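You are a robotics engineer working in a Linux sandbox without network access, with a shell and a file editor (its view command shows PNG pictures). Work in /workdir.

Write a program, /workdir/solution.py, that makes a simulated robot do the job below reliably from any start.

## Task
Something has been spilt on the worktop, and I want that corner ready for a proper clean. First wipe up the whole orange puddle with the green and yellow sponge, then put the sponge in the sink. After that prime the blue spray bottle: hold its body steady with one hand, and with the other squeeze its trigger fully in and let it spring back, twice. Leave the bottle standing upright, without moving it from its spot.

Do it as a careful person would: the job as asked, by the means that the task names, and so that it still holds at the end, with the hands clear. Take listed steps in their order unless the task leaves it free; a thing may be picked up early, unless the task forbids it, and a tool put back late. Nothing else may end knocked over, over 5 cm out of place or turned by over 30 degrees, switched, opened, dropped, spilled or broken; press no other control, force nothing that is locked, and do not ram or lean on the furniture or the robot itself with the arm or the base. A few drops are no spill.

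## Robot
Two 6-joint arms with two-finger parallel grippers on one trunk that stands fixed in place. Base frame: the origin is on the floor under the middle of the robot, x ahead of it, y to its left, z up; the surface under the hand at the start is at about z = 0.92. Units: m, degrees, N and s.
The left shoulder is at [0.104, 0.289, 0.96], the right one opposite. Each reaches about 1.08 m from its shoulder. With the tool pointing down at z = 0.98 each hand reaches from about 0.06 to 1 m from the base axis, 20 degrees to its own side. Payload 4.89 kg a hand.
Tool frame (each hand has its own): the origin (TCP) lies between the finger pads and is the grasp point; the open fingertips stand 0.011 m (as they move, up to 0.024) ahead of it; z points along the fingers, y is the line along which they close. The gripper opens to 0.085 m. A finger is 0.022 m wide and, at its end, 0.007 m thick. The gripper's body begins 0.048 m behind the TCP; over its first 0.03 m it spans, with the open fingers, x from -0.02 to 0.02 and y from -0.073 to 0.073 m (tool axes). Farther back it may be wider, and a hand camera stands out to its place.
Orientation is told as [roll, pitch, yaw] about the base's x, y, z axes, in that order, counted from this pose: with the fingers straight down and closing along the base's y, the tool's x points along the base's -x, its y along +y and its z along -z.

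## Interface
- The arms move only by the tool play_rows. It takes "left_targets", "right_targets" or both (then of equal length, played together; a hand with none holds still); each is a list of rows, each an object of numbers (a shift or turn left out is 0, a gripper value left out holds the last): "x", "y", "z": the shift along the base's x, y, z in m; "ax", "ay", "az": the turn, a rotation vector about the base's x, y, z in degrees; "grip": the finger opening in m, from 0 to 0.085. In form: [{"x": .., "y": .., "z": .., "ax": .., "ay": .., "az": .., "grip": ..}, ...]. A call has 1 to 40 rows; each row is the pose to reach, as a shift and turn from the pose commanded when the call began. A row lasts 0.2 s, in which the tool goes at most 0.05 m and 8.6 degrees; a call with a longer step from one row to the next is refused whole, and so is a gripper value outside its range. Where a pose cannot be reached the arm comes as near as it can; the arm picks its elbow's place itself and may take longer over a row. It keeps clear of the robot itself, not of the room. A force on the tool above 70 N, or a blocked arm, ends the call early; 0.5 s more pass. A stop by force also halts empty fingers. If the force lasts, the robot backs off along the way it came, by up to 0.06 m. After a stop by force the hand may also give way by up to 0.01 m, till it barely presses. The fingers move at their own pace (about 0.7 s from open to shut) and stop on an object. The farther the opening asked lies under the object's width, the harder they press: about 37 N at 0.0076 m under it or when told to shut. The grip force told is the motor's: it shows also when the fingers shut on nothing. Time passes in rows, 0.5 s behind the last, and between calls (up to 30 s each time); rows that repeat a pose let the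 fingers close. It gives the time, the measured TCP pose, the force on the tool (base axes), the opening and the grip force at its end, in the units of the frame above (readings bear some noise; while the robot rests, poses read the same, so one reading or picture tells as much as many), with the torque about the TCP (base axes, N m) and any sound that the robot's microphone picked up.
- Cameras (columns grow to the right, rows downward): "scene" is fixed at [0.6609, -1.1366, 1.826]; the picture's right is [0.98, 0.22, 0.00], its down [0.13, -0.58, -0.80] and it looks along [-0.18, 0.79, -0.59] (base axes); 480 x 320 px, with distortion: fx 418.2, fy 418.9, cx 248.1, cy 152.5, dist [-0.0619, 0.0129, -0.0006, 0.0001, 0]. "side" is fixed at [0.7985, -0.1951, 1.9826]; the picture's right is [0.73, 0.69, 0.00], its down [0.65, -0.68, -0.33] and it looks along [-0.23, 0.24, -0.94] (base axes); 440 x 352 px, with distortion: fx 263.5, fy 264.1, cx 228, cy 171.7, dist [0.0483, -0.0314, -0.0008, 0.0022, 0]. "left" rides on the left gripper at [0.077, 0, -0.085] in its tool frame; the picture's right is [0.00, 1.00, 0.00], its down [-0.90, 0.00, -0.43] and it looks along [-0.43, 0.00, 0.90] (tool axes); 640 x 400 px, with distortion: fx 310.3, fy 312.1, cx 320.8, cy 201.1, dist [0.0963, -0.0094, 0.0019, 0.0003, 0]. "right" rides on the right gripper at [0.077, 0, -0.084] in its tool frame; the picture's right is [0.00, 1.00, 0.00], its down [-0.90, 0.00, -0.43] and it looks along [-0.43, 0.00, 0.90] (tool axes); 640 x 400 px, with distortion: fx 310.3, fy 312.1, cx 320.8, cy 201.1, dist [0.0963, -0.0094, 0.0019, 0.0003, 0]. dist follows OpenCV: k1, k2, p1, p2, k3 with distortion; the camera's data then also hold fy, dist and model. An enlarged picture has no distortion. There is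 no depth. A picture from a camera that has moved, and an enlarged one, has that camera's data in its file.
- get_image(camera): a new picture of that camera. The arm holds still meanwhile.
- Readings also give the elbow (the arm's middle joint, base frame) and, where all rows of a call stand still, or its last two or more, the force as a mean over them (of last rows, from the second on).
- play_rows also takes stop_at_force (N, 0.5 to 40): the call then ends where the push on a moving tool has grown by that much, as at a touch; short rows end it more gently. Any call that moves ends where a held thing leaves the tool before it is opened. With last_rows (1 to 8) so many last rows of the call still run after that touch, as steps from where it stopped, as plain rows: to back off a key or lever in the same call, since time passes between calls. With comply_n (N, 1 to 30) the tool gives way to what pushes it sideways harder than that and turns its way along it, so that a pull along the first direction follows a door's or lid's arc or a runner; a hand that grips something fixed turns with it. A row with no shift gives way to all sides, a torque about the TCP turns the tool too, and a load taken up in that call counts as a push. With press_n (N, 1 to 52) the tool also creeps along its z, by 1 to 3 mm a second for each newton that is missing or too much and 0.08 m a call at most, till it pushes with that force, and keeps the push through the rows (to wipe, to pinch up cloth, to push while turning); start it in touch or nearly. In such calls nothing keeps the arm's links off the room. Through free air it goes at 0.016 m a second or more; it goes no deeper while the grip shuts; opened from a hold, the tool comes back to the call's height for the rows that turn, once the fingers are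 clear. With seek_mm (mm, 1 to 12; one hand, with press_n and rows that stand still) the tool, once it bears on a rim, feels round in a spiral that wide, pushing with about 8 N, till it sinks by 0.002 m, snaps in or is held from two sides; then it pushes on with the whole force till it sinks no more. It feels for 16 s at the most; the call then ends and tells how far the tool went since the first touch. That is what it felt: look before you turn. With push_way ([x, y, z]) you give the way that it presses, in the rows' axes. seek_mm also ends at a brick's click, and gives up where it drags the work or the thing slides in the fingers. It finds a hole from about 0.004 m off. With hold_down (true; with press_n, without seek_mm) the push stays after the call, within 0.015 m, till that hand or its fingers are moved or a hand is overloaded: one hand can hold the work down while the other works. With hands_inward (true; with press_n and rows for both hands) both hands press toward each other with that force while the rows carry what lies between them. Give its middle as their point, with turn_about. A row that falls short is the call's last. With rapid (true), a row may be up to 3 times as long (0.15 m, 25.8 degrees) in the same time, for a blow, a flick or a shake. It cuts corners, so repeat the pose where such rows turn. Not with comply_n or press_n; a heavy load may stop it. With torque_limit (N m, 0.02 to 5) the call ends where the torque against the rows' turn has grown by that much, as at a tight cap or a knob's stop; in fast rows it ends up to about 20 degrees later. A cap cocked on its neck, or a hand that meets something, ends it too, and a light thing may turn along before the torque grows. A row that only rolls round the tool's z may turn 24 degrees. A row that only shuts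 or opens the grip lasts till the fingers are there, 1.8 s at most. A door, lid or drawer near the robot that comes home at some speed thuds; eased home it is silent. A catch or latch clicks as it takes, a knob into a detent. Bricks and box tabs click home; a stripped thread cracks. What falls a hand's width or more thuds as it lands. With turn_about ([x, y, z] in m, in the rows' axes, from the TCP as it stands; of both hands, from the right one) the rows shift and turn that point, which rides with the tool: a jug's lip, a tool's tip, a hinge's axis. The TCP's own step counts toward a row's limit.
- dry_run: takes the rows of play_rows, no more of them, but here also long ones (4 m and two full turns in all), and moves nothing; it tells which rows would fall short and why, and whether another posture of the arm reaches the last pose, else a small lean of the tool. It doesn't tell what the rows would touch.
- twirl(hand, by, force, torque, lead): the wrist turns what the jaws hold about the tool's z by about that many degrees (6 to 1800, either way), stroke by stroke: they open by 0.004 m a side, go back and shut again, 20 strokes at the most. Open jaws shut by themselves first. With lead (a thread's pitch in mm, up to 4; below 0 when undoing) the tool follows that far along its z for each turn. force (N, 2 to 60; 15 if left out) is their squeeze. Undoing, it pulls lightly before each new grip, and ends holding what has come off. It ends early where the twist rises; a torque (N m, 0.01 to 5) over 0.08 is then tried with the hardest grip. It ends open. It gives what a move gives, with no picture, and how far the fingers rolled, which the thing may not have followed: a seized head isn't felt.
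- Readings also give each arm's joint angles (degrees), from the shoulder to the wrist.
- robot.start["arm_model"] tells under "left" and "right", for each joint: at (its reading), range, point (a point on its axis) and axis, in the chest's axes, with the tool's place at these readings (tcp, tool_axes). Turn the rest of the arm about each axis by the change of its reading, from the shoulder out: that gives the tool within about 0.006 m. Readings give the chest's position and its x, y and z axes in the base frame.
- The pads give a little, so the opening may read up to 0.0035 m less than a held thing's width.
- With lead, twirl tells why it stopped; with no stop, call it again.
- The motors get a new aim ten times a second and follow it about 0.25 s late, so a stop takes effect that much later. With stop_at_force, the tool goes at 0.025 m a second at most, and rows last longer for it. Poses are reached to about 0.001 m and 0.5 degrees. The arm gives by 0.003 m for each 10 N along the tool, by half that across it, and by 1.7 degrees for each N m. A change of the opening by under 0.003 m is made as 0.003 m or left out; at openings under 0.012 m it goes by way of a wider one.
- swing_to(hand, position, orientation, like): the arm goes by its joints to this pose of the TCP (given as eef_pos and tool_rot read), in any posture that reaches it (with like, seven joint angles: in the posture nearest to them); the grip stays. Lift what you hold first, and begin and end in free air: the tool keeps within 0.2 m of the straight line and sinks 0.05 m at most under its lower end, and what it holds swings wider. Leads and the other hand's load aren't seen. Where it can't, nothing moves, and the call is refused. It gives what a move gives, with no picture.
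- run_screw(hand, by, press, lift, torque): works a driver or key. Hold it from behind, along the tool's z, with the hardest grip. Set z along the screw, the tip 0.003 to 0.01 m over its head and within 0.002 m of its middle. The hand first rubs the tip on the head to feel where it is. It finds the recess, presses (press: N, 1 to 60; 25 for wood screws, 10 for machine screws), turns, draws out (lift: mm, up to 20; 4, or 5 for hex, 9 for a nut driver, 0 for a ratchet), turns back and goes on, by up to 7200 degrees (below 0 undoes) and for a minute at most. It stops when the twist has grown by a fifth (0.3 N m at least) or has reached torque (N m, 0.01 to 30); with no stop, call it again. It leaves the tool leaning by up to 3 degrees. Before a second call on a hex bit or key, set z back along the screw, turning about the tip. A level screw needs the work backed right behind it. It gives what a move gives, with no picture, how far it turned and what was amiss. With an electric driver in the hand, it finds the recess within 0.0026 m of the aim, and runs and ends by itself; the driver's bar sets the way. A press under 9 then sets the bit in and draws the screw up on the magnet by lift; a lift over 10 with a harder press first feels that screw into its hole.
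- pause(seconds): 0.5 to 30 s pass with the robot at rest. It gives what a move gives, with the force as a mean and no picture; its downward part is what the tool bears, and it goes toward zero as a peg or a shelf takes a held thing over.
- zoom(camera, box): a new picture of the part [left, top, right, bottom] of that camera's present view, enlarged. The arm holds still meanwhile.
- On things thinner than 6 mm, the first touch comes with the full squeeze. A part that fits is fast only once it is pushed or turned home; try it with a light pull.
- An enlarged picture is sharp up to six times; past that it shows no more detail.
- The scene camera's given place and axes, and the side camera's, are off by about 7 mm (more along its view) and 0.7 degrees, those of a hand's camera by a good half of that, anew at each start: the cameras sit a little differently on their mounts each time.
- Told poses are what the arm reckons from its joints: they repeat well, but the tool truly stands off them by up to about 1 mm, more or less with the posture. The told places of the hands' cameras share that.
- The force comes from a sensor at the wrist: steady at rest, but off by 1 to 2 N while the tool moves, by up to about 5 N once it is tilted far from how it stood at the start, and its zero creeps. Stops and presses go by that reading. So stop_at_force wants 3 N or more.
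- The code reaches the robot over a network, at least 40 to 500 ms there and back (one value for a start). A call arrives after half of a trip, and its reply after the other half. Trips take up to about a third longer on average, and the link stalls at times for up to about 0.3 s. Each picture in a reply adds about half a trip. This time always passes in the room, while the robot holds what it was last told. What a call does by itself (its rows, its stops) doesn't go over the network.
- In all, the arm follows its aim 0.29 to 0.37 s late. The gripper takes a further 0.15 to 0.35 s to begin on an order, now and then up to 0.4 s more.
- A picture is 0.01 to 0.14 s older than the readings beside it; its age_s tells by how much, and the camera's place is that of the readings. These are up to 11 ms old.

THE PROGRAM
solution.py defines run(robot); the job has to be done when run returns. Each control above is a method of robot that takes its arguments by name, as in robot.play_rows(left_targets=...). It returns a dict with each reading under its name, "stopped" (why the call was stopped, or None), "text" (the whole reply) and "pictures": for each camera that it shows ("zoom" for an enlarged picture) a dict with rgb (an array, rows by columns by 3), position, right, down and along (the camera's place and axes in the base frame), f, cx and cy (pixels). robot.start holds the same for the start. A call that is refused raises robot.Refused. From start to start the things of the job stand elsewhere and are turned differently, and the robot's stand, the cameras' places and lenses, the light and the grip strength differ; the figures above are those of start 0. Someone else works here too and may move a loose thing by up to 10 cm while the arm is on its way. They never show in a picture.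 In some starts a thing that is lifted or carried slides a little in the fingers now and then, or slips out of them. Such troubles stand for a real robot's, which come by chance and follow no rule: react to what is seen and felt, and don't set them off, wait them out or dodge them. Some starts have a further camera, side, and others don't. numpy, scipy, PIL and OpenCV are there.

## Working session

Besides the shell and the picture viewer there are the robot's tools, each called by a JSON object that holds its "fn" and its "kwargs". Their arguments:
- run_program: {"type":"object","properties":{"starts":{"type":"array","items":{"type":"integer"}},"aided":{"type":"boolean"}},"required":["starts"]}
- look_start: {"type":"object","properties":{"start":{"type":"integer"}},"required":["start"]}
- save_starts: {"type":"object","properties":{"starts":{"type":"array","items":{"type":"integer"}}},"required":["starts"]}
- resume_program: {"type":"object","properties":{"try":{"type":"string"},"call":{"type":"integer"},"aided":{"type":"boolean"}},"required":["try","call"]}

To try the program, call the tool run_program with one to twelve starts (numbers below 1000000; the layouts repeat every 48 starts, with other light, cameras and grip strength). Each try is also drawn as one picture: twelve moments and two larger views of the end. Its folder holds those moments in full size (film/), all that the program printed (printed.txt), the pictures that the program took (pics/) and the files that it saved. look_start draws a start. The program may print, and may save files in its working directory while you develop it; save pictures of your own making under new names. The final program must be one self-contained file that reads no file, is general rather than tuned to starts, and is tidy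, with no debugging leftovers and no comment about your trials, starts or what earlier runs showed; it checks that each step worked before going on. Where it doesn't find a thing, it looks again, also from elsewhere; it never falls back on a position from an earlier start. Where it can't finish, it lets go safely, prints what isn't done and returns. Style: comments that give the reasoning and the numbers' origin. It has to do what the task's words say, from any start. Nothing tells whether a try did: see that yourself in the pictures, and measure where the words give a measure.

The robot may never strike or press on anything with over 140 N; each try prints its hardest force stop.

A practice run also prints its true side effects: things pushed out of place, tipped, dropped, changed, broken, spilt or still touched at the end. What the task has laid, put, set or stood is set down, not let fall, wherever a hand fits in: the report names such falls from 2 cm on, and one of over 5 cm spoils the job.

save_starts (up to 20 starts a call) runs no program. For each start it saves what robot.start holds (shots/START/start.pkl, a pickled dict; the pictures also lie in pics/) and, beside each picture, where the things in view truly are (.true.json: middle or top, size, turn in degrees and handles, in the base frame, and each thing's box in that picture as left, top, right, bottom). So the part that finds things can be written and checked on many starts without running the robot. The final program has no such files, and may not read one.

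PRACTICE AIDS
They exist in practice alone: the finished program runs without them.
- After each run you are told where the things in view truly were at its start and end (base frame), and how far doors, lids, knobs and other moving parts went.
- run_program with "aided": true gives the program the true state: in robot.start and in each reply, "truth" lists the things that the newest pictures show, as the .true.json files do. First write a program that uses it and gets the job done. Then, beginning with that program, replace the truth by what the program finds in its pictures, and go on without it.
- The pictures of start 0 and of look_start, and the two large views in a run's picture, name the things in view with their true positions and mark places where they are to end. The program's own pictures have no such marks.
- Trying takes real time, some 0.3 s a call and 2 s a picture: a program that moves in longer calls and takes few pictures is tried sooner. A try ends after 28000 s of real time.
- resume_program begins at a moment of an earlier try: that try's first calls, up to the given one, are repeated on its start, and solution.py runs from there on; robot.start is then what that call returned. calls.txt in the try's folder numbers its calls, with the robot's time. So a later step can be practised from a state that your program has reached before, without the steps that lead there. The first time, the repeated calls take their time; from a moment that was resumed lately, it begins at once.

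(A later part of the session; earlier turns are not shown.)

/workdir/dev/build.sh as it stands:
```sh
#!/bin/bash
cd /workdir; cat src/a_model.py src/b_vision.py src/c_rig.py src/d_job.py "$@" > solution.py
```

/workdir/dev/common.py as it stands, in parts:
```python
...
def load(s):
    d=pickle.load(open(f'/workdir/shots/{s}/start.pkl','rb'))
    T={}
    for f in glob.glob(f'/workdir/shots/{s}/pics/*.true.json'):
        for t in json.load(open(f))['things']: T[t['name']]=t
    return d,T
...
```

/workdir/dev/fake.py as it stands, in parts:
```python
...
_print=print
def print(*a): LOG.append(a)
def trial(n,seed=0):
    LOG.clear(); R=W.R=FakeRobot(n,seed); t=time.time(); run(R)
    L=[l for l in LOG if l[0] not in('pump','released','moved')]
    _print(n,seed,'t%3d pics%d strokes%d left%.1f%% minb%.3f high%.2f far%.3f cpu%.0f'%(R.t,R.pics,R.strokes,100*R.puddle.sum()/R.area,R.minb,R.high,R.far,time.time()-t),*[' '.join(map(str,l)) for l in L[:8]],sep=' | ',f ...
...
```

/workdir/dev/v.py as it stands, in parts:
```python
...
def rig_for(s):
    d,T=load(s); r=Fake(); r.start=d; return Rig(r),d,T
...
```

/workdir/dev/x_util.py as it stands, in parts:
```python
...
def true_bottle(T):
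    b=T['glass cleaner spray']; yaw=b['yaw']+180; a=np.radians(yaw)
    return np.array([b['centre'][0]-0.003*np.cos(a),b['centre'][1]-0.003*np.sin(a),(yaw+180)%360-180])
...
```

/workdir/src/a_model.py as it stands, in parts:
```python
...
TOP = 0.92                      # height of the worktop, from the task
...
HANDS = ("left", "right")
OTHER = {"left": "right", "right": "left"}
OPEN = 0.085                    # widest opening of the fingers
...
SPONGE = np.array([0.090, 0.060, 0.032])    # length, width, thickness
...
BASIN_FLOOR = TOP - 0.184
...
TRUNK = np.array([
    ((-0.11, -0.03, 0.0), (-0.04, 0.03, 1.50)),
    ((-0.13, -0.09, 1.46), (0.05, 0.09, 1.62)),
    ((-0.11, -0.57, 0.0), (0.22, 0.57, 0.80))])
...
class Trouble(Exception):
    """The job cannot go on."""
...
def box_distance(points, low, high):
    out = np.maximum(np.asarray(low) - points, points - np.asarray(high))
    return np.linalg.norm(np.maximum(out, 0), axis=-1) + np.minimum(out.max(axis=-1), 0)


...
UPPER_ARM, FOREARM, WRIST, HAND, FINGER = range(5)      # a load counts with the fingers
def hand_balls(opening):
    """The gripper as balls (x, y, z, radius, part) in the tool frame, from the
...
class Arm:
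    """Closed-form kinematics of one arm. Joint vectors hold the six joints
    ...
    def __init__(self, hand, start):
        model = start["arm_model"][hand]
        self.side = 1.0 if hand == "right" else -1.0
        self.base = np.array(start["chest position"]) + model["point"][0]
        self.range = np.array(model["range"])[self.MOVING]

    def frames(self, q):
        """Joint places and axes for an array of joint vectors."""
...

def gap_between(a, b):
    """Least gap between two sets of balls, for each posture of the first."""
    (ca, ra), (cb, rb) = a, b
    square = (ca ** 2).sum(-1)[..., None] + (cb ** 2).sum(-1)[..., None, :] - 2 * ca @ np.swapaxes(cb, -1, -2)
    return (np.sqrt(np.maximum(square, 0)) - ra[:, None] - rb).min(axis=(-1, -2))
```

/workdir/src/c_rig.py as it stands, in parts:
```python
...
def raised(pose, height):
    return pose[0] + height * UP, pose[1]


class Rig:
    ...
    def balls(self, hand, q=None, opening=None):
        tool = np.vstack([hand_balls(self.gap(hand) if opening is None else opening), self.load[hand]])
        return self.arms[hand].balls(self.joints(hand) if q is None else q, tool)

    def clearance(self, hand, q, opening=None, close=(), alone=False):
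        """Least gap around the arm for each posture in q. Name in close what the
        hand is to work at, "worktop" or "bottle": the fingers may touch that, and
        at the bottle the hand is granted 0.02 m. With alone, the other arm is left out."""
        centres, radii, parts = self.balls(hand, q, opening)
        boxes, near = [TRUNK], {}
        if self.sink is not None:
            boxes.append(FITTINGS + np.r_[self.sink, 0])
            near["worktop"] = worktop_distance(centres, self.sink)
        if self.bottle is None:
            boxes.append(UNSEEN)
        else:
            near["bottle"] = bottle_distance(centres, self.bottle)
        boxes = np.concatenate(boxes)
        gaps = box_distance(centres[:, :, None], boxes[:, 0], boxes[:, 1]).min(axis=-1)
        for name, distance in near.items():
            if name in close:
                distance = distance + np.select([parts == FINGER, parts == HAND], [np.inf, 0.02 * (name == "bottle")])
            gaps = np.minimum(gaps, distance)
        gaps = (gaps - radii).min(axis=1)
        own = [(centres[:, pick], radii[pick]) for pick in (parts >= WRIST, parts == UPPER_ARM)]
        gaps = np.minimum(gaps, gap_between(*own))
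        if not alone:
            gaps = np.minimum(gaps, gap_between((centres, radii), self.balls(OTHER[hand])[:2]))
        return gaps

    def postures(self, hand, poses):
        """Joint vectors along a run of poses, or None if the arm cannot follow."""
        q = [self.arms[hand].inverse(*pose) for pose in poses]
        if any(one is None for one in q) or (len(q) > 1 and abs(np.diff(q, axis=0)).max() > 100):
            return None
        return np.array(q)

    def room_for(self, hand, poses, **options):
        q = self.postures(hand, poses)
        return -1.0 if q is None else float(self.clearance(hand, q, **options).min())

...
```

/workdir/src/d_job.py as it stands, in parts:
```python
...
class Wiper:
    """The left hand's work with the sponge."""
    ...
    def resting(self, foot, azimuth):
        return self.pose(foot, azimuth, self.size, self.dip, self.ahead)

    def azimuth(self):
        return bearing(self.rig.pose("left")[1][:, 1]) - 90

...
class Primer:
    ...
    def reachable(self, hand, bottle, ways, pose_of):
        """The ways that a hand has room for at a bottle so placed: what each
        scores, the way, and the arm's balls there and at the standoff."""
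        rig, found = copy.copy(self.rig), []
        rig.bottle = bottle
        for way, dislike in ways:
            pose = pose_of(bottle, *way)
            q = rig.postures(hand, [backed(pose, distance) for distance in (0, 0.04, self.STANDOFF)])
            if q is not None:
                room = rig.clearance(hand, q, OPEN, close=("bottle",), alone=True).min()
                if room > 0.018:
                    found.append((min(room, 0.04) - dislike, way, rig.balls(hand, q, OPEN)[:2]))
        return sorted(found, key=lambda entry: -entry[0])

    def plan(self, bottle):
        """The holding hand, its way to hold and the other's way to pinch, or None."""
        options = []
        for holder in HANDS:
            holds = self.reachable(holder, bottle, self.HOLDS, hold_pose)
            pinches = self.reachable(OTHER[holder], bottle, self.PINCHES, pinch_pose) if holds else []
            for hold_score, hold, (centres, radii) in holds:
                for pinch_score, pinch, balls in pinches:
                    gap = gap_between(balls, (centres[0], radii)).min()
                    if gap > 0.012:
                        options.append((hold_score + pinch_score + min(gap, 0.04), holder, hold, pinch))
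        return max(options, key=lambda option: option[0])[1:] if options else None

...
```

```bash
cd /workdir/dev && cat > t9.py <<'EOF'
from v import *
import re,collections
P=pickle.load(open('/workdir/runs/011_start0/dry.pkl','rb')); D=P['D']; A={h:Arm(h,P['start']) for h in HANDS}
why=collections.Counter(); B=[]; OK=[]
for h,Q,o,t in D:
    m=re.search(r'\(row (\d+): ([^;]*);',t)
    why[h,m.group(2) if m else t[:40]]+=1
    if m:
        i=int(m.group(1))-1; B.append((h,Q[i],o,m.group(2),t)); OK+=[(h,q,o) for q in Q[:max(i-1,0)]]
    elif 'every row' in t: OK+=[(h,q,o) for q in Q]
if __name__=='__main__':
    print(why); print(B[0][4]); print(P['start']['arm_model']['right'])
    H=hand_balls(OPEN)
    for h,q,o,w,t in [b for b in B if 'body' in b[3]][::3][:70]:
        C,r,p=A[h].balls(q,H); E,s,k=A[OTHER[h]].balls(o,H); C=C[0]; E=E[0]
        G=np.linalg.norm(C[:,None]-E,axis=-1)-r[:,None]-s; i,j=np.unravel_index(G.argmin(),G.shape)
        T=(box_distance(C[:,None],TRUNK[:,0],TRUNK[:,1])-r[:,None]); a,b=np.unravel_index(T.argmin(),T.shape)
        S=np.linalg.norm(C[:,None]-C,axis=-1)-r[:,None]-r
        print(h[0],q.round(),'arm %.3f %d %d'%(G.min(),p[i],k[j]),'trunk %.3f %d %d'%(T.min(),p[a],b),'self fore %.3f up %.3f w1 %.3f'%(S[p>=3][:,p==1].min(),S[p>=2][:,p==0].min(),S[p>=3][:,np.flatnonzero(p==2)[:4]].min()))
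EOF
OMP_NUM_THREADS=1 python3 t9.py
```

```text
Counter({('left', 'every row is in reach'): 623, ('right', 'every row is in reach'): 595, ('right', 'the arm would meet the other arm'): 143, ('left', "the arm would meet the robot's body"): 19, ('right', "the arm would meet the robot's body"): 12, ('left', 'the arm would meet the other arm'): 8})
right hand would fall short: row 39, 40 (row 39: the arm would meet the other arm; short by 0.009 m and 1.0 degrees; no clear posture reaches the last pose from here)
{'at': [33.64, 0.17, 0.0, 75.14, 75.32, 90.01, 33.65], 'range': [[-170.0, 170.0], [-95.0, 112.0], [0.0, 0.0], [2.0, 164.0], [-66.0, 273.0], [-170.0, 170.0], [-175.0, 175.0]], 'point': [[0.06, -0.42, 0.0], [-0.0165, -0.3051, 0.0], [-0.0165, -0.3051, 0.0], [0.0572, -0.4135, 0.425], [0.3728, -0.2034, 0.5244], [0.3025, -0.0977, 0.5244], [0.3858, -0.0423, 0.4244]], 'axis': [[0.0, 0.0, 1.0], [-0.554, 0.8325, 0.0], [0.0, 0.0, 0.0], [-0.554, 0.8325, 0.0], [0.554, -0.8325, 0.0], [-0.8325, -0.554, -0.0002], [0.0002, 0.0, -1.0]], 'slides': [False, False, False, False, False, False, False], 'tcp': [0.3858, -0.0423, 0.2824], 'tool_axes': [[-1.0, 0.0001, -0.0002], [0.0001, 1.0, 0.0], [0.0002, 0.0, -1.0]]}
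r [ 52.  24. 108. 151. 147.  52.] arm 0.155 2 0 trunk 0.086 1 1 self fore 0.055 up 0.260 w1 0.019
l [ 58.   1. 116. 129. 147.  46.] arm 0.147 2 0 trunk 0.096 0 2 self fore 0.057 up 0.236 w1 0.019
l [-12.   9.  91.  90. 149.  66.] arm 0.408 1 1 trunk 0.096 0 2 self fore 0.044 up 0.274 w1 0.018
l [ 49. -15. 130. 116. 147.  70.] arm 0.246 2 0 trunk 0.096 0 2 self fore 0.056 up 0.184 w1 0.019
l [ 28.   3. 109. 112. 147.  56.] arm 0.353 2 4 trunk 0.096 0 2 self fore 0.053 up 0.252 w1 0.019
r [ 71.   7. 117. 157. 149.  42.] arm 0.147 3 0 trunk 0.044 2 0 self fore 0.052 up 0.236 w1 0.017
r [ 85.  11. 104. 113. 141.  93.] arm 0.081 4 0 trunk -0.044 2 0 self fore 0.075 up 0.263 w1 0.020
r [ 43.  35.  89. 157. 152.  37.] arm 0.028 2 4 trunk 0.096 0 2 self fore 0.048 up 0.288 w1 0.015
l [-18.  -0. 118. 136. 146.  67.] arm 0.393 1 1 trunk 0.096 0 2 self fore 0.060 up 0.231 w1 0.019
l [ 19.  13. 107. 172. 155.  35.] arm 0.001 2 4 trunk 0.096 0 2 self fore 0.040 up 0.269 w1 0.013
l [ 44.   1. 133. 179. 151.  40.] arm 0.046 4 4 trunk 0.096 0 2 self fore 0.042 up 0.176 w1 0.015
```

```bash
cd /workdir/dev && cat > t10.py <<'EOF'
from t9 import *
H=hand_balls(OPEN)
print('body',sorted([(round(q[5]),round(q[4]),round(q[3])) for h,q,o,w,t in B if 'body' in w]))
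Q=np.array([q for h,q,o in OK])
for lo in range(-180,180,20):
    m=(Q[:,5]>=lo)&(Q[:,5]<lo+20)
    if m.any(): print(lo,round(Q[m,4].max()),round(Q[m,4].min()),m.sum(),end=' | ')
print()
def pg(h,q,o):
    C,r,p=A[h].balls(q,H); E,s,k=A[OTHER[h]].balls(o,H); C=C[0]; E=E[0]
    G=np.linalg.norm(C[:,None]-E,axis=-1)-r[:,None]-s; i,j=np.unravel_index(G.argmin(),G.shape)
    return G.min(),tuple(sorted((int(p[i]),int(k[j])))),i,j
R=collections.defaultdict(list)
for h,q,o,w,t in B:
    if 'other' in w:
        g,k,i,j=pg(h,q,o); R[k].append(round(g*1000))
for k in sorted(R): print(k,sorted(R[k]))
R=collections.defaultdict(list)
for h,q,o in OK[::3]:
    g,k,i,j=pg(h,q,o)
    if g<0.03: R[k].append(round(g*1000))
for k in sorted(R): print('ok',k,sorted(R[k])[:10])
T=[]
for h,q,o in OK[::3]:
    C,r,p=A[h].balls(q,H); T.append((box_distance(C[0][:,None],TRUNK[:,0],TRUNK[:,1])-r[:,None]).min(0))
print(np.sort(np.array(T),axis=0)[:5])
EOF
OMP_NUM_THREADS=1 python3 t10.py
```

```text
body [(-151, 83, 41), (-117, 59, 82), (-80, 52, 102), (26, 154, 225), (28, 154, 129), (33, 152, 159), (35, 155, 172), (37, 152, 157), (39, 148, 158), (40, 151, 179), (42, 146, 122), (42, 149, 157), (42, 150, 174), (46, 147, 129), (48, 147, 135), (48, 147, 140), (48, 147, 174), (52, 147, 151), (54, 149, 109), (56, 147, 112), (56, 148, 151), (61, 147, 137), (61, 148, 90), (66, 149, 90), (67, 146, 136), (69, 150, 84), (70, 147, 116), (74, 147, 118), (93, 141, 113), (120, 142, 86), (126, 162, 83)]
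-180 91 33 272 | -160 93 21 1505 | -140 96 15 4756 | -120 98 17 6634 | -100 98 16 5492 | -80 99 20 5791 | -60 109 17 6274 | -40 124 18 5752 | -20 137 38 4887 | 0 151 50 4454 | 20 157 58 2743 | 40 146 67 1991 | 60 147 76 1463 | 80 155 78 1209 | 100 162 81 865 | 120 164 84 550 | 140 162 88 327 | 160 150 90 62 | 
(0, 2) [-39, -36, -28, -21, -11, -11, -4, -4, 2, 11, 16, 17, 19, 26, 30]
(0, 3) [-20, -18, -17, -14, -13, -11, -7, 5, 18, 19, 22, 25]
(0, 4) [-26, -20, -19, -16, -9, 0, 3, 4, 4, 8, 8, 14, 21, 31]
(1, 2) [-7, 1, 7, 13, 15, 16, 17, 17, 23, 24, 26, 28, 28, 29, 29, 31, 35]
(1, 3) [16, 41]
(2, 2) [-16, -15, -14, -7]
(2, 3) [-27, -24, -22, -20, -18, -17, -17, -17, -13, -13, -12, -9, -9, -9, -9, -5, -5, 1, 2]
(2, 4) [-24, -16, -15, -14, -10, -10, -8, -8, -7, -6, -6, -6, -3, -2, -1, 0, 0, 0]
(3, 3) [-46, -44, -44, -42, -41, -40, -39, -39, -35, -34, -31, -28, -22, -20, -20, -17, -13, -11, -9, -7, -5, 6]
(3, 4) [-47, -45, -43, -36, -33, -33, -31, -27, -24, -24, -23, -22, -22, -19, -19, -18, -18, -18, -17, -15, -13, -11, -10, -7, -5, 2]
(4, 4) [5, 9]
ok (0, 2) [3, 6, 16, 20, 27, 29]
ok (0, 3) [-1, 7, 17]
ok (0, 4) [0, 26]
ok (2, 2) [9, 10, 15, 15, 16, 17, 17, 21, 24, 28]
ok (2, 3) [-2, 5, 7, 10, 12, 17, 19, 20, 20, 22]
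ok (2, 4) [8, 8, 14, 22, 24, 26, 27, 30]
ok (3, 3) [-47, -44, -43, -41, -41, -40, -39, -35, -34, -34]
ok (3, 4) [-47, -47, -46, -44, -40, -40, -40, -39, -38, -37]
ok (4, 4) [-28, -26, -24, -23, -21, -20, -20, -20, -17, -17]
[[-0.01769629  0.03440212  0.08246272]
 [-0.01469282  0.03688258  0.08430428]
 [-0.00536864  0.03716681  0.08562256]
 [-0.00308201  0.04924907  0.09134976]
 [ 0.00406839  0.05353212  0.09187365]]
```

```bash
cd /workdir && python3 - <<'EOF'
import re
def sub(f,a,b,n=1):
    s=open(f).read(); assert s.count(a)>=1,(f,a); open(f,'w').write(s.replace(a,b,n))
A='src/a_model.py'
sub(A,'''        self.range = np.array(model["range"])[self.MOVING]
''','''        self.range = np.array(model["range"])[self.MOVING]
        self.range[4, 1] = 147      # folded further, the wrist meets the hand's camera
''')
sub(A,'''def gap_between(a, b):
    """Least gap between two sets of balls, for each posture of the first."""
    (ca, ra), (cb, rb) = a, b
    square = (ca ** 2).sum(-1)[..., None] + (cb ** 2).sum(-1)[..., None, :] - 2 * ca @ np.swapaxes(cb, -1, -2)
    return (np.sqrt(np.maximum(square, 0)) - ra[:, None] - rb).min(axis=(-1, -2))''',
'''def gap_between(a, b):
    """Least gap between two sets of balls (centres, radii, parts), posture by posture.
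    The robot holds an arm back up to 0.04 m short of an upper arm or a forearm,
    against 0.01 m elsewhere: the gap at these long links counts that much less."""
    (ca, ra, pa), (cb, rb, pb) = a, b
    square = (ca ** 2).sum(-1)[..., None] + (cb ** 2).sum(-1)[..., None, :] - 2 * ca @ np.swapaxes(cb, -1, -2)
    kept = ra[:, None] + rb + 0.03 * (np.minimum(pa[:, None], pb) <= FOREARM)
    return (np.sqrt(np.maximum(square, 0)) - kept).min(axis=(-1, -2))''')
C='src/c_rig.py'
sub(C,'''own = [(centres[:, pick], radii[pick]) for''','''own = [(centres[:, pick], radii[pick], parts[pick]) for''')
sub(C,'''gap_between((centres, radii), self.balls(OTHER[hand])[:2])''','''gap_between((centres, radii, parts), self.balls(OTHER[hand]))''')
D='src/d_job.py'
sub(D,'rig.balls(hand, q, OPEN)[:2]))','rig.balls(hand, q, OPEN)))')
sub(D,'''            for hold_score, hold, (centres, radii) in holds:
                for pinch_score, pinch, balls in pinches:
                    gap = gap_between(balls, (centres[0], radii)).min()
''','''            for hold_score, hold, held in holds:
                for pinch_score, pinch, pinched in pinches:
                    # The holder goes in while the other waits, and then holds while that goes in.
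                    gap = gap_between((held[0][[2, 1, 0, 0, 0]],) + held[1:],
                                      (pinched[0][[2, 2, 2, 1, 0]],) + pinched[1:]).min()
''')
EOF
cd dev && cat > t11.py <<'EOF'
from fake import *
import fake
def stow(self):
    rig=self.rig; depth = TOP - BASIN_FLOOR + self.LIFT
    _print('sink',rig.sink,self.dip,self.azimuth())
    for spot in ((0.0, 0.12), (-0.05, 0.13),(0,0.06),(-0.06,0.14),(0.0,0.15)):
        out=[]
        for az in range(-180,180,30):
            pose = self.resting(np.r_[rig.sink + spot, BASIN_FLOOR], az)
            r=[rig.room_for("left",[raised(pose,h)],opening=OPEN,close=("worktop",)) for h in np.linspace(0, depth + 0.06, 7)]
            out.append('%d:%d@%d'%(az,min(r)*1000,np.argmin(r)))
        _print(spot,*out)
    raise Trouble('x')
Wiper.stow=stow
for n in (4,11,13,21,35): trial(n)
EOF
sed -i 's/^from fake import \*/from fake import *\nfrom fake import _print/' t11.py; OMP_NUM_THREADS=1 python3 t11.py
```

```text
sink [ 0.614 -0.253] 75 18.0
(0.0, 0.12) -180:-42@3 -150:-23@3 -120:-19@3 -90:-44@0 -60:-57@0 -30:-63@0 0:-62@0 30:-43@0 60:-40@2 90:-40@2 120:-1000@6 150:-1000@0
(-0.05, 0.13) -180:-44@3 -150:-38@3 -120:-55@0 -90:-102@0 -60:-58@0 -30:-66@0 0:-61@0 30:-32@0 60:-25@2 90:-28@2 120:-53@2 150:-1000@0
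(0, 0.06) -180:-1000@5 -150:-48@3 -120:-43@3 -90:-55@0 -60:-62@0 -30:-53@0 0:-28@0 30:-14@3 60:-1000@6 90:-1000@5 120:-1000@3 150:-1000@0
(-0.06, 0.14) -180:-42@2 -150:-35@3 -120:-66@0 -90:-102@0 -60:-55@0 -30:-59@0 0:-71@0 30:-37@0 60:-25@0 90:-35@3 120:-44@2 150:-1000@0
(0.0, 0.15) -180:-17@2 -150:-2@2 -120:-102@0 -90:-102@0 -60:-102@0 -30:-60@0 0:-66@0 30:-58@0 60:-50@0 90:-51@0 120:-48@0 150:-1000@0
4 | 0 | t 81 pics14 strokes3 left0.0% minb0.086 high0.12 far0.000 cpu3 | Stopping: x. | Not done: put the sponge in the sink; prime the bottle and leave it on its spot.
sink [ 0.664 -0.152] 75 -54.0
(0.0, 0.12) -180:-51@2 -150:-43@3 -120:-43@0 -90:-61@0 -60:-59@0 -30:-66@0 0:-63@0 30:-31@3 60:-27@2 90:-29@2 120:-46@2 150:-1000@0
(-0.05, 0.13) -180:-58@0 -150:-56@0 -120:-60@0 -90:-102@0 -60:-30@4 -30:-29@4 0:-39@0 30:-40@0 60:-20@0 90:-20@3 120:-42@2 150:-1000@0
(0, 0.06) -180:-1000@6 -150:-47@0 -120:-53@0 -90:-64@0 -60:-53@0 -30:-35@1 0:-15@3 30:2@3 60:6@2 90:0@2 120:-1000@6 150:-1000@0
(-0.06, 0.14) -180:-53@0 -150:-68@0 -120:-70@0 -90:-102@0 -60:-20@4 -30:-15@4 0:-26@1 30:-45@4 60:-30@0 90:-26@2 120:-36@2 150:-1000@0
(0.0, 0.15) -180:-42@3 -150:-25@0 -120:-102@0 -90:-102@0 -60:-102@0 -30:-51@4 0:-58@0 30:-57@0 60:-44@3 90:-48@2 120:-44@2 150:-1000@0
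11 | 0 | t 66 pics13 strokes2 left0.0% minb0.090 high0.12 far0.000 cpu3 | Stopping: x. | Not done: put the sponge in the sink; prime the bottle and leave it on its spot.
sink [ 0.614 -0.153] 75 33.99999999999997
(0.0, 0.12) -180:-16@0 -150:0@1 -120:0@1 -90:-14@0 -60:-10@3 -30:-35@3 0:-45@3 30:-51@2 60:-51@1 90:-48@1 120:-50@1 150:-1000@0
(-0.05, 0.13) -180:-24@2 -150:-6@1 -120:-10@0 -90:-102@0 -60:-40@0 -30:-46@4 0:-61@0 30:-50@2 60:-53@2 90:-52@1 120:-54@1 150:-1000@0
(0, 0.06) -180:-41@2 -150:-32@1 -120:-27@1 -90:-31@2 -60:-42@3 -30:-48@2 0:-55@1 30:-55@1 60:-51@1 90:-47@1 120:-46@0 150:-1000@0
(-0.06, 0.14) -180:-22@1 -150:-3@2 -120:-20@0 -90:-102@0 -60:-52@0 -30:-54@4 0:-60@0 30:-57@0 60:-52@1 90:-47@2 120:-45@2 150:-1000@0
(0.0, 0.15) -180:0@2 -150:4@0 -120:-102@0 -90:-102@0 -60:-102@0 -30:-20@4 0:-39@3 30:-46@2 60:-53@2 90:-50@1 120:-39@2 150:-1000@0
13 | 0 | t 68 pics13 strokes2 left0.0% minb0.066 high0.12 far0.000 cpu3 | Stopping: x. | Not done: put the sponge in the sink; prime the bottle and leave it on its spot.
sink [ 0.614 -0.253] 62 -42.999999999999986
(0.0, 0.12) -180:-1000@4 -150:-62@0 -120:-46@0 -90:-127@0 -60:-51@1 -30:-49@1 0:-27@0 30:0@0 60:-5@0 90:-1000@5 120:-1000@2 150:-1000@0
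(-0.05, 0.13) -180:-61@0 -150:-48@0 -120:-127@0 -90:-127@0 -60:-127@0 -30:-39@0 0:-26@0 30:1@0 60:11@0 90:-7@6 120:-1000@5 150:-1000@0
(0, 0.06) -180:-1000@0 -150:-1000@6 -120:-54@0 -90:-54@0 -60:-50@0 -30:-38@0 0:-25@0 30:3@0 60:-1000@5 90:-1000@0 120:-1000@0 150:-1000@0
(-0.06, 0.14) -180:-53@0 -150:-39@0 -120:-127@0 -90:-127@0 -60:-127@0 -30:-39@0 0:-127@0 30:-8@0 60:16@0 90:-7@0 120:-1000@6 150:-1000@0
(0.0, 0.15) -180:-1000@5 -150:-53@0 -120:-127@0 -90:-127@0 -60:-127@0 -30:-49@2 0:-28@0 30:-7@1 60:-13@0 90:-1000@6 120:-1000@4 150:-1000@0
21 | 0 | t 74 pics14 strokes2 left0.0% minb0.027 high0.12 far0.000 cpu4 | Stopping: x. | Not done: put the sponge in the sink; prime the bottle and leave it on its spot.
sink [ 0.664 -0.203] 75 8.0
(0.0, 0.12) -180:-1000@6 -150:-46@0 -120:-55@0 -90:-59@0 -60:-63@0 -30:-64@0 0:-43@0 30:-17@1 60:-2@0 90:1@0 120:-1000@6 150:-1000@0
(-0.05, 0.13) -180:-53@0 -150:-67@0 -120:-64@0 -90:-102@0 -60:-19@1 -30:-20@1 0:-18@1 30:-8@1 60:3@1 90:0@0 120:-14@0 150:-1000@0
(0, 0.06) -180:-1000@5 -150:-1000@6 -120:-54@0 -90:-66@0 -60:-53@0 -30:-25@1 0:2@1 30:29@1 60:35@0 90:-1000@5 120:-1000@4 150:-1000@0
(-0.06, 0.14) -180:-57@0 -150:-71@0 -120:-55@0 -90:-102@0 -60:-20@0 -30:-8@1 0:-11@1 30:-7@1 60:-1@0 90:-4@0 120:-23@0 150:-1000@0
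(0.0, 0.15) -180:-44@0 -150:-47@0 -120:-102@0 -90:-102@0 -60:-102@0 -30:-42@0 0:-58@0 30:-42@0 60:-29@0 90:-21@0 120:-32@0 150:-1000@0
35 | 0 | t 66 pics13 strokes2 left0.0% minb0.127 high0.12 far0.000 cpu3 | Stopping: x. | Not done: put the sponge in the sink; prime the bottle and leave it on its spot.
```

```bash
cd /workdir/dev && sed -i 's/close=("worktop",))/close=("worktop",),alone=True)/; s/((0.0, 0.12), (-0.05, 0.13),(0,0.06),(-0.06,0.14),(0.0,0.15))/((0.0, 0.12),(0.05,0.11),(0.04,0.06),(0,0.06))/; s/_print(.sink.,rig.sink,/_print("sink",rig.sink,rig.bottle,/' t11.py && OMP_NUM_THREADS=1 python3 t11.py
```

```text
sink [ 0.614 -0.253] [0.52200411 0.06684299 3.        ] 75 18.0
(0.0, 0.12) -180:-42@3 -150:-23@3 -120:-19@3 -90:-44@0 -60:-57@0 -30:-63@0 0:-62@0 30:-43@0 60:-40@2 90:-40@2 120:-1000@6 150:-1000@0
(0.05, 0.11) -180:-1000@5 -150:-1000@6 -120:0@3 -90:-10@0 -60:-31@4 -30:-57@0 0:-62@0 30:-54@0 60:-49@3 90:-1000@5 120:-1000@4 150:-1000@0
(0.04, 0.06) -180:-1000@3 -150:-1000@5 -120:-40@3 -90:-40@0 -60:-57@0 -30:-55@0 0:-44@3 30:-30@2 60:-1000@5 90:-1000@3 120:-1000@0 150:-1000@0
(0, 0.06) -180:-1000@5 -150:-48@3 -120:-43@3 -90:-55@0 -60:-62@0 -30:-53@0 0:-28@0 30:-14@3 60:-1000@6 90:-1000@5 120:-1000@3 150:-1000@0
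4 | 0 | t 81 pics14 strokes3 left0.0% minb0.086 high0.12 far0.000 cpu4 | Stopping: x. | Not done: put the sponge in the sink; prime the bottle and leave it on its spot.
sink [ 0.664 -0.152] [   0.59280074    0.1600751  -159.        ] 75 -54.0
(0.0, 0.12) -180:-51@2 -150:-43@3 -120:-43@0 -90:-61@0 -60:-59@0 -30:-66@0 0:-63@0 30:-31@3 60:-27@2 90:-29@2 120:-46@2 150:-1000@0
(0.05, 0.11) -180:-1000@6 -150:-37@3 -120:-28@0 -90:-37@0 -60:-58@0 -30:-67@0 0:-57@0 30:-46@3 60:-40@2 90:-41@2 120:-1000@5 150:-1000@0
(0.04, 0.06) -180:-1000@5 -150:-1000@6 -120:-56@0 -90:-58@0 -60:-59@0 -30:-45@0 0:-30@3 30:-12@2 60:-6@2 90:-1000@5 120:-1000@4 150:-1000@0
(0, 0.06) -180:-1000@6 -150:-47@0 -120:-53@0 -90:-64@0 -60:-53@0 -30:-35@1 0:-15@3 30:2@3 60:6@2 90:0@2 120:-1000@6 150:-1000@0
11 | 0 | t 66 pics13 strokes2 left0.0% minb0.090 high0.12 far0.000 cpu3 | Stopping: x. | Not done: put the sponge in the sink; prime the bottle and leave it on its spot.
sink [ 0.614 -0.153] [ 0.42316344  0.1500233  19.        ] 75 33.99999999999997
(0.0, 0.12) -180:-16@0 -150:0@1 -120:0@1 -90:-14@0 -60:-10@3 -30:-35@3 0:-45@3 30:-51@2 60:-51@1 90:-48@1 120:-50@1 150:-1000@0
(0.05, 0.11) -180:-22@4 -150:3@0 -120:3@6 -90:-4@0 -60:-1@2 -30:-21@3 0:-46@2 30:-49@2 60:-54@1 90:-48@2 120:-44@1 150:-1000@0
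(0.04, 0.06) -180:-1000@6 -150:-19@0 -120:-15@1 -90:-19@1 -60:-35@3 -30:-49@2 0:-53@2 30:-50@0 60:-50@1 90:-52@0 120:-1000@6 150:-1000@0
(0, 0.06) -180:-41@2 -150:-32@1 -120:-27@1 -90:-31@2 -60:-42@3 -30:-48@2 0:-55@1 30:-55@1 60:-51@1 90:-47@1 120:-46@0 150:-1000@0
13 | 0 | t 68 pics13 strokes2 left0.0% minb0.066 high0.12 far0.000 cpu3 | Stopping: x. | Not done: put the sponge in the sink; prime the bottle and leave it on its spot.
sink [ 0.614 -0.253] [   0.398046      0.22919406 -133.        ] 62 -42.999999999999986
(0.0, 0.12) -180:-1000@4 -150:-62@0 -120:-46@0 -90:-127@0 -60:-51@1 -30:-49@1 0:-27@0 30:0@0 60:-5@0 90:-1000@5 120:-1000@2 150:-1000@0
(0.05, 0.11) -180:-1000@0 -150:-1000@5 -120:-59@0 -90:-127@0 -60:-47@1 -30:-51@0 0:-28@0 30:-18@0 60:-1000@6 90:-1000@1 120:-1000@0 150:-1000@0
(0.04, 0.06) -180:-1000@0 -150:-1000@4 -120:-69@0 -90:-49@0 -60:-49@0 -30:-36@0 0:-21@0 30:0@1 60:-1000@4 90:-1000@0 120:-1000@0 150:-1000@0
(0, 0.06) -180:-1000@0 -150:-1000@6 -120:-54@0 -90:-54@0 -60:-50@0 -30:-38@0 0:-25@0 30:3@0 60:-1000@5 90:-1000@0 120:-1000@0 150:-1000@0
21 | 0 | t 74 pics14 strokes2 left0.0% minb0.027 high0.12 far0.000 cpu3 | Stopping: x. | Not done: put the sponge in the sink; prime the bottle and leave it on its spot.
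sink [ 0.664 -0.203] [  0.62421845   0.11712382 -22.        ] 75 8.0
(0.0, 0.12) -180:-1000@6 -150:-46@0 -120:-55@0 -90:-59@0 -60:-63@0 -30:-64@0 0:-43@0 30:-17@1 60:-2@0 90:1@0 120:-1000@6 150:-1000@0
(0.05, 0.11) -180:-1000@4 -150:-1000@6 -120:-31@0 -90:-47@0 -60:-70@0 -30:-61@0 0:-50@0 30:-17@0 60:-6@0 90:-1000@5 120:-1000@3 150:-1000@0
(0.04, 0.06) -180:-1000@2 -150:-1000@5 -120:-62@0 -90:-63@0 -60:-53@0 -30:-35@1 0:-5@1 30:17@0 60:-1000@5 90:-1000@3 120:-1000@0 150:-1000@0
(0, 0.06) -180:-1000@5 -150:-1000@6 -120:-54@0 -90:-66@0 -60:-53@0 -30:-25@1 0:2@1 30:29@1 60:35@0 90:-1000@5 120:-1000@4 150:-1000@0
35 | 0 | t 66 pics13 strokes2 left0.0% minb0.127 high0.12 far0.000 cpu3 | Stopping: x. | Not done: put the sponge in the sink; prime the bottle and leave it on its spot.
```

```bash
cd /workdir/dev && cat > t11.py <<'EOF'
from v import *
import sys
exec(open('/workdir/src/d_job.py').read())
for n in (4,11,13,21,23,24,35):
    rig,d,T=rig_for(n); rig.sink=np.array(T['sink']['top'][:2]); rig.bottle=true_bottle(T); w=Wiper(rig,None); w.size,w.ahead=SPONGE,0.006
    depth = TOP - BASIN_FLOOR + w.LIFT
    _o=[]
    for w.dip in (45,60,75,90,105):
      best=[]
      for x in np.arange(-0.12,0.121,0.04):
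        for y in np.arange(-0.16,0.17,0.04):
          for az in range(-180,180,20):
            pose = w.resting(np.r_[rig.sink + (x,y), BASIN_FLOOR], az)
            q=rig.postures('left',[raised(pose,h) for h in np.linspace(0, depth, 5)])
            if q is None: continue
            best.append((round(rig.clearance('left',q,OPEN,close=("worktop",),alone=True).min()*1000),round(x,2),round(y,2),az))
      best.sort(reverse=True); print(n,(rig.bottle[:2]-rig.sink).round(2),w.dip,[tuple(map(float,b)) for b in best[:3]],flush=True)
EOF
OMP_NUM_THREADS=1 python3 t11.py
```

```text
4 [-0.09  0.32] 45 [(8.0, 0.0, 0.08, 60.0), (5.0, -0.04, 0.16, 80.0), (3.0, 0.04, 0.12, 60.0)]
4 [-0.09  0.32] 60 [(25.0, -0.04, 0.08, 60.0), (22.0, -0.08, 0.12, 80.0), (15.0, -0.04, 0.12, 60.0)]
4 [-0.09  0.32] 75 [(23.0, -0.08, -0.12, -100.0), (20.0, 0.0, -0.08, -20.0), (18.0, 0.0, -0.04, 0.0)]
4 [-0.09  0.32] 90 [(28.0, -0.08, -0.04, 120.0), (28.0, -0.08, -0.04, 100.0), (26.0, -0.08, -0.04, -60.0)]
4 [-0.09  0.32] 105 [(24.0, -0.04, 0.0, -160.0), (24.0, -0.04, -0.04, -160.0), (17.0, -0.04, -0.04, -180.0)]
11 [-0.07  0.31] 45 [(21.0, 0.0, 0.12, 80.0), (20.0, 0.04, 0.04, 60.0), (15.0, 0.04, 0.08, 60.0)]
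11 [-0.07  0.31] 60 [(36.0, 0.04, 0.04, 60.0), (34.0, -0.12, -0.16, -140.0), (31.0, 0.04, -0.16, -60.0)]
11 [-0.07  0.31] 75 [(46.0, -0.08, -0.12, -140.0), (44.0, -0.08, -0.12, -120.0), (44.0, -0.08, -0.16, -120.0)]
11 [-0.07  0.31] 90 [(55.0, -0.04, -0.08, 120.0), (52.0, -0.04, -0.08, 160.0), (52.0, -0.04, -0.08, -40.0)]
11 [-0.07  0.31] 105 [(43.0, 0.0, -0.04, -140.0), (39.0, -0.08, -0.12, 60.0), (38.0, 0.0, -0.12, 120.0)]
13 [-0.19  0.3 ] 45 [(15.0, 0.0, 0.0, 60.0), (13.0, -0.12, 0.12, -160.0), (3.0, -0.08, 0.08, 80.0)]
13 [-0.19  0.3 ] 60 [(20.0, 0.0, 0.08, -120.0), (15.0, -0.04, 0.08, -120.0), (15.0, -0.04, -0.08, 40.0)]
13 [-0.19  0.3 ] 75 [(21.0, -0.04, -0.12, 40.0), (21.0, -0.08, -0.08, 60.0), (19.0, -0.04, -0.12, 20.0)]
13 [-0.19  0.3 ] 90 [(15.0, -0.08, -0.16, -40.0), (14.0, -0.08, -0.16, -60.0), (13.0, -0.08, -0.16, -80.0)]
13 [-0.19  0.3 ] 105 [(31.0, -0.08, -0.12, -140.0), (29.0, -0.08, -0.12, -120.0), (24.0, -0.08, -0.12, -160.0)]
21 [-0.22  0.48] 45 [(8.0, 0.0, 0.08, 60.0), (5.0, -0.04, 0.16, 80.0), (4.0, 0.04, 0.12, 60.0)]
21 [-0.22  0.48] 60 [(20.0, -0.04, 0.08, 60.0), (14.0, 0.0, 0.0, 40.0), (14.0, -0.08, 0.16, 60.0)]
21 [-0.22  0.48] 75 [(17.0, 0.0, -0.08, -20.0), (16.0, -0.08, -0.12, -100.0), (15.0, -0.04, -0.12, -60.0)]
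21 [-0.22  0.48] 90 [(17.0, -0.08, -0.04, 100.0), (16.0, -0.08, -0.04, 120.0), (16.0, -0.08, -0.04, -40.0)]
21 [-0.22  0.48] 105 [(24.0, -0.04, -0.04, -160.0), (17.0, -0.04, -0.04, -180.0), (15.0, -0.08, 0.04, -160.0)]
23 [-0.01  0.31] 45 [(21.0, 0.04, 0.16, 60.0), (21.0, 0.04, 0.12, 60.0), (21.0, 0.0, 0.16, 80.0)]
23 [-0.01  0.31] 60 [(30.0, 0.0, 0.08, 60.0), (30.0, -0.08, 0.12, 100.0), (29.0, -0.04, 0.12, 80.0)]
23 [-0.01  0.31] 75 [(36.0, 0.0, 0.0, 40.0), (33.0, 0.0, 0.0, 20.0), (31.0, 0.0, 0.04, 60.0)]
23 [-0.01  0.31] 90 [(37.0, -0.08, -0.04, 120.0), (30.0, -0.08, -0.04, -60.0), (28.0, -0.08, -0.04, 100.0)]
23 [-0.01  0.31] 105 [(40.0, 0.0, 0.0, -140.0), (35.0, 0.0, 0.0, -160.0), (34.0, -0.08, -0.08, 60.0)]
24 [-0.16  0.4 ] 45 [(10.0, 0.04, 0.16, 60.0), (3.0, 0.0, 0.16, 60.0), (3.0, 0.0, 0.12, 60.0)]
24 [-0.16  0.4 ] 60 [(25.0, -0.04, 0.08, 60.0), (23.0, -0.04, 0.12, 60.0), (22.0, -0.08, 0.12, 80.0)]
24 [-0.16  0.4 ] 75 [(26.0, -0.08, -0.08, -100.0), (23.0, -0.08, 0.08, 60.0), (21.0, -0.04, 0.04, 20.0)]
24 [-0.16  0.4 ] 90 [(15.0, -0.08, 0.0, 160.0), (5.0, -0.08, 0.04, 40.0), (5.0, -0.08, 0.04, -160.0)]
24 [-0.16  0.4 ] 105 [(25.0, -0.08, -0.08, 80.0), (24.0, -0.04, 0.0, -160.0), (24.0, -0.08, 0.08, -120.0)]
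35 [-0.04  0.32] 45 [(21.0, 0.0, 0.16, 80.0), (17.0, 0.04, 0.12, 60.0), (17.0, -0.12, -0.12, -140.0)]
35 [-0.04  0.32] 60 [(38.0, 0.0, 0.12, 80.0), (36.0, 0.04, 0.08, 60.0), (35.0, -0.04, -0.16, -100.0)]
35 [-0.04  0.32] 75 [(44.0, 0.04, 0.0, 20.0), (42.0, 0.04, -0.04, 0.0), (40.0, 0.0, 0.04, 40.0)]
35 [-0.04  0.32] 90 [(46.0, -0.04, -0.04, -40.0), (41.0, -0.04, -0.04, -20.0), (40.0, -0.04, 0.0, -180.0)]
35 [-0.04  0.32] 105 [(45.0, -0.04, -0.08, 80.0), (43.0, 0.0, 0.0, -140.0), (40.0, 0.0, 0.04, -140.0)]
```

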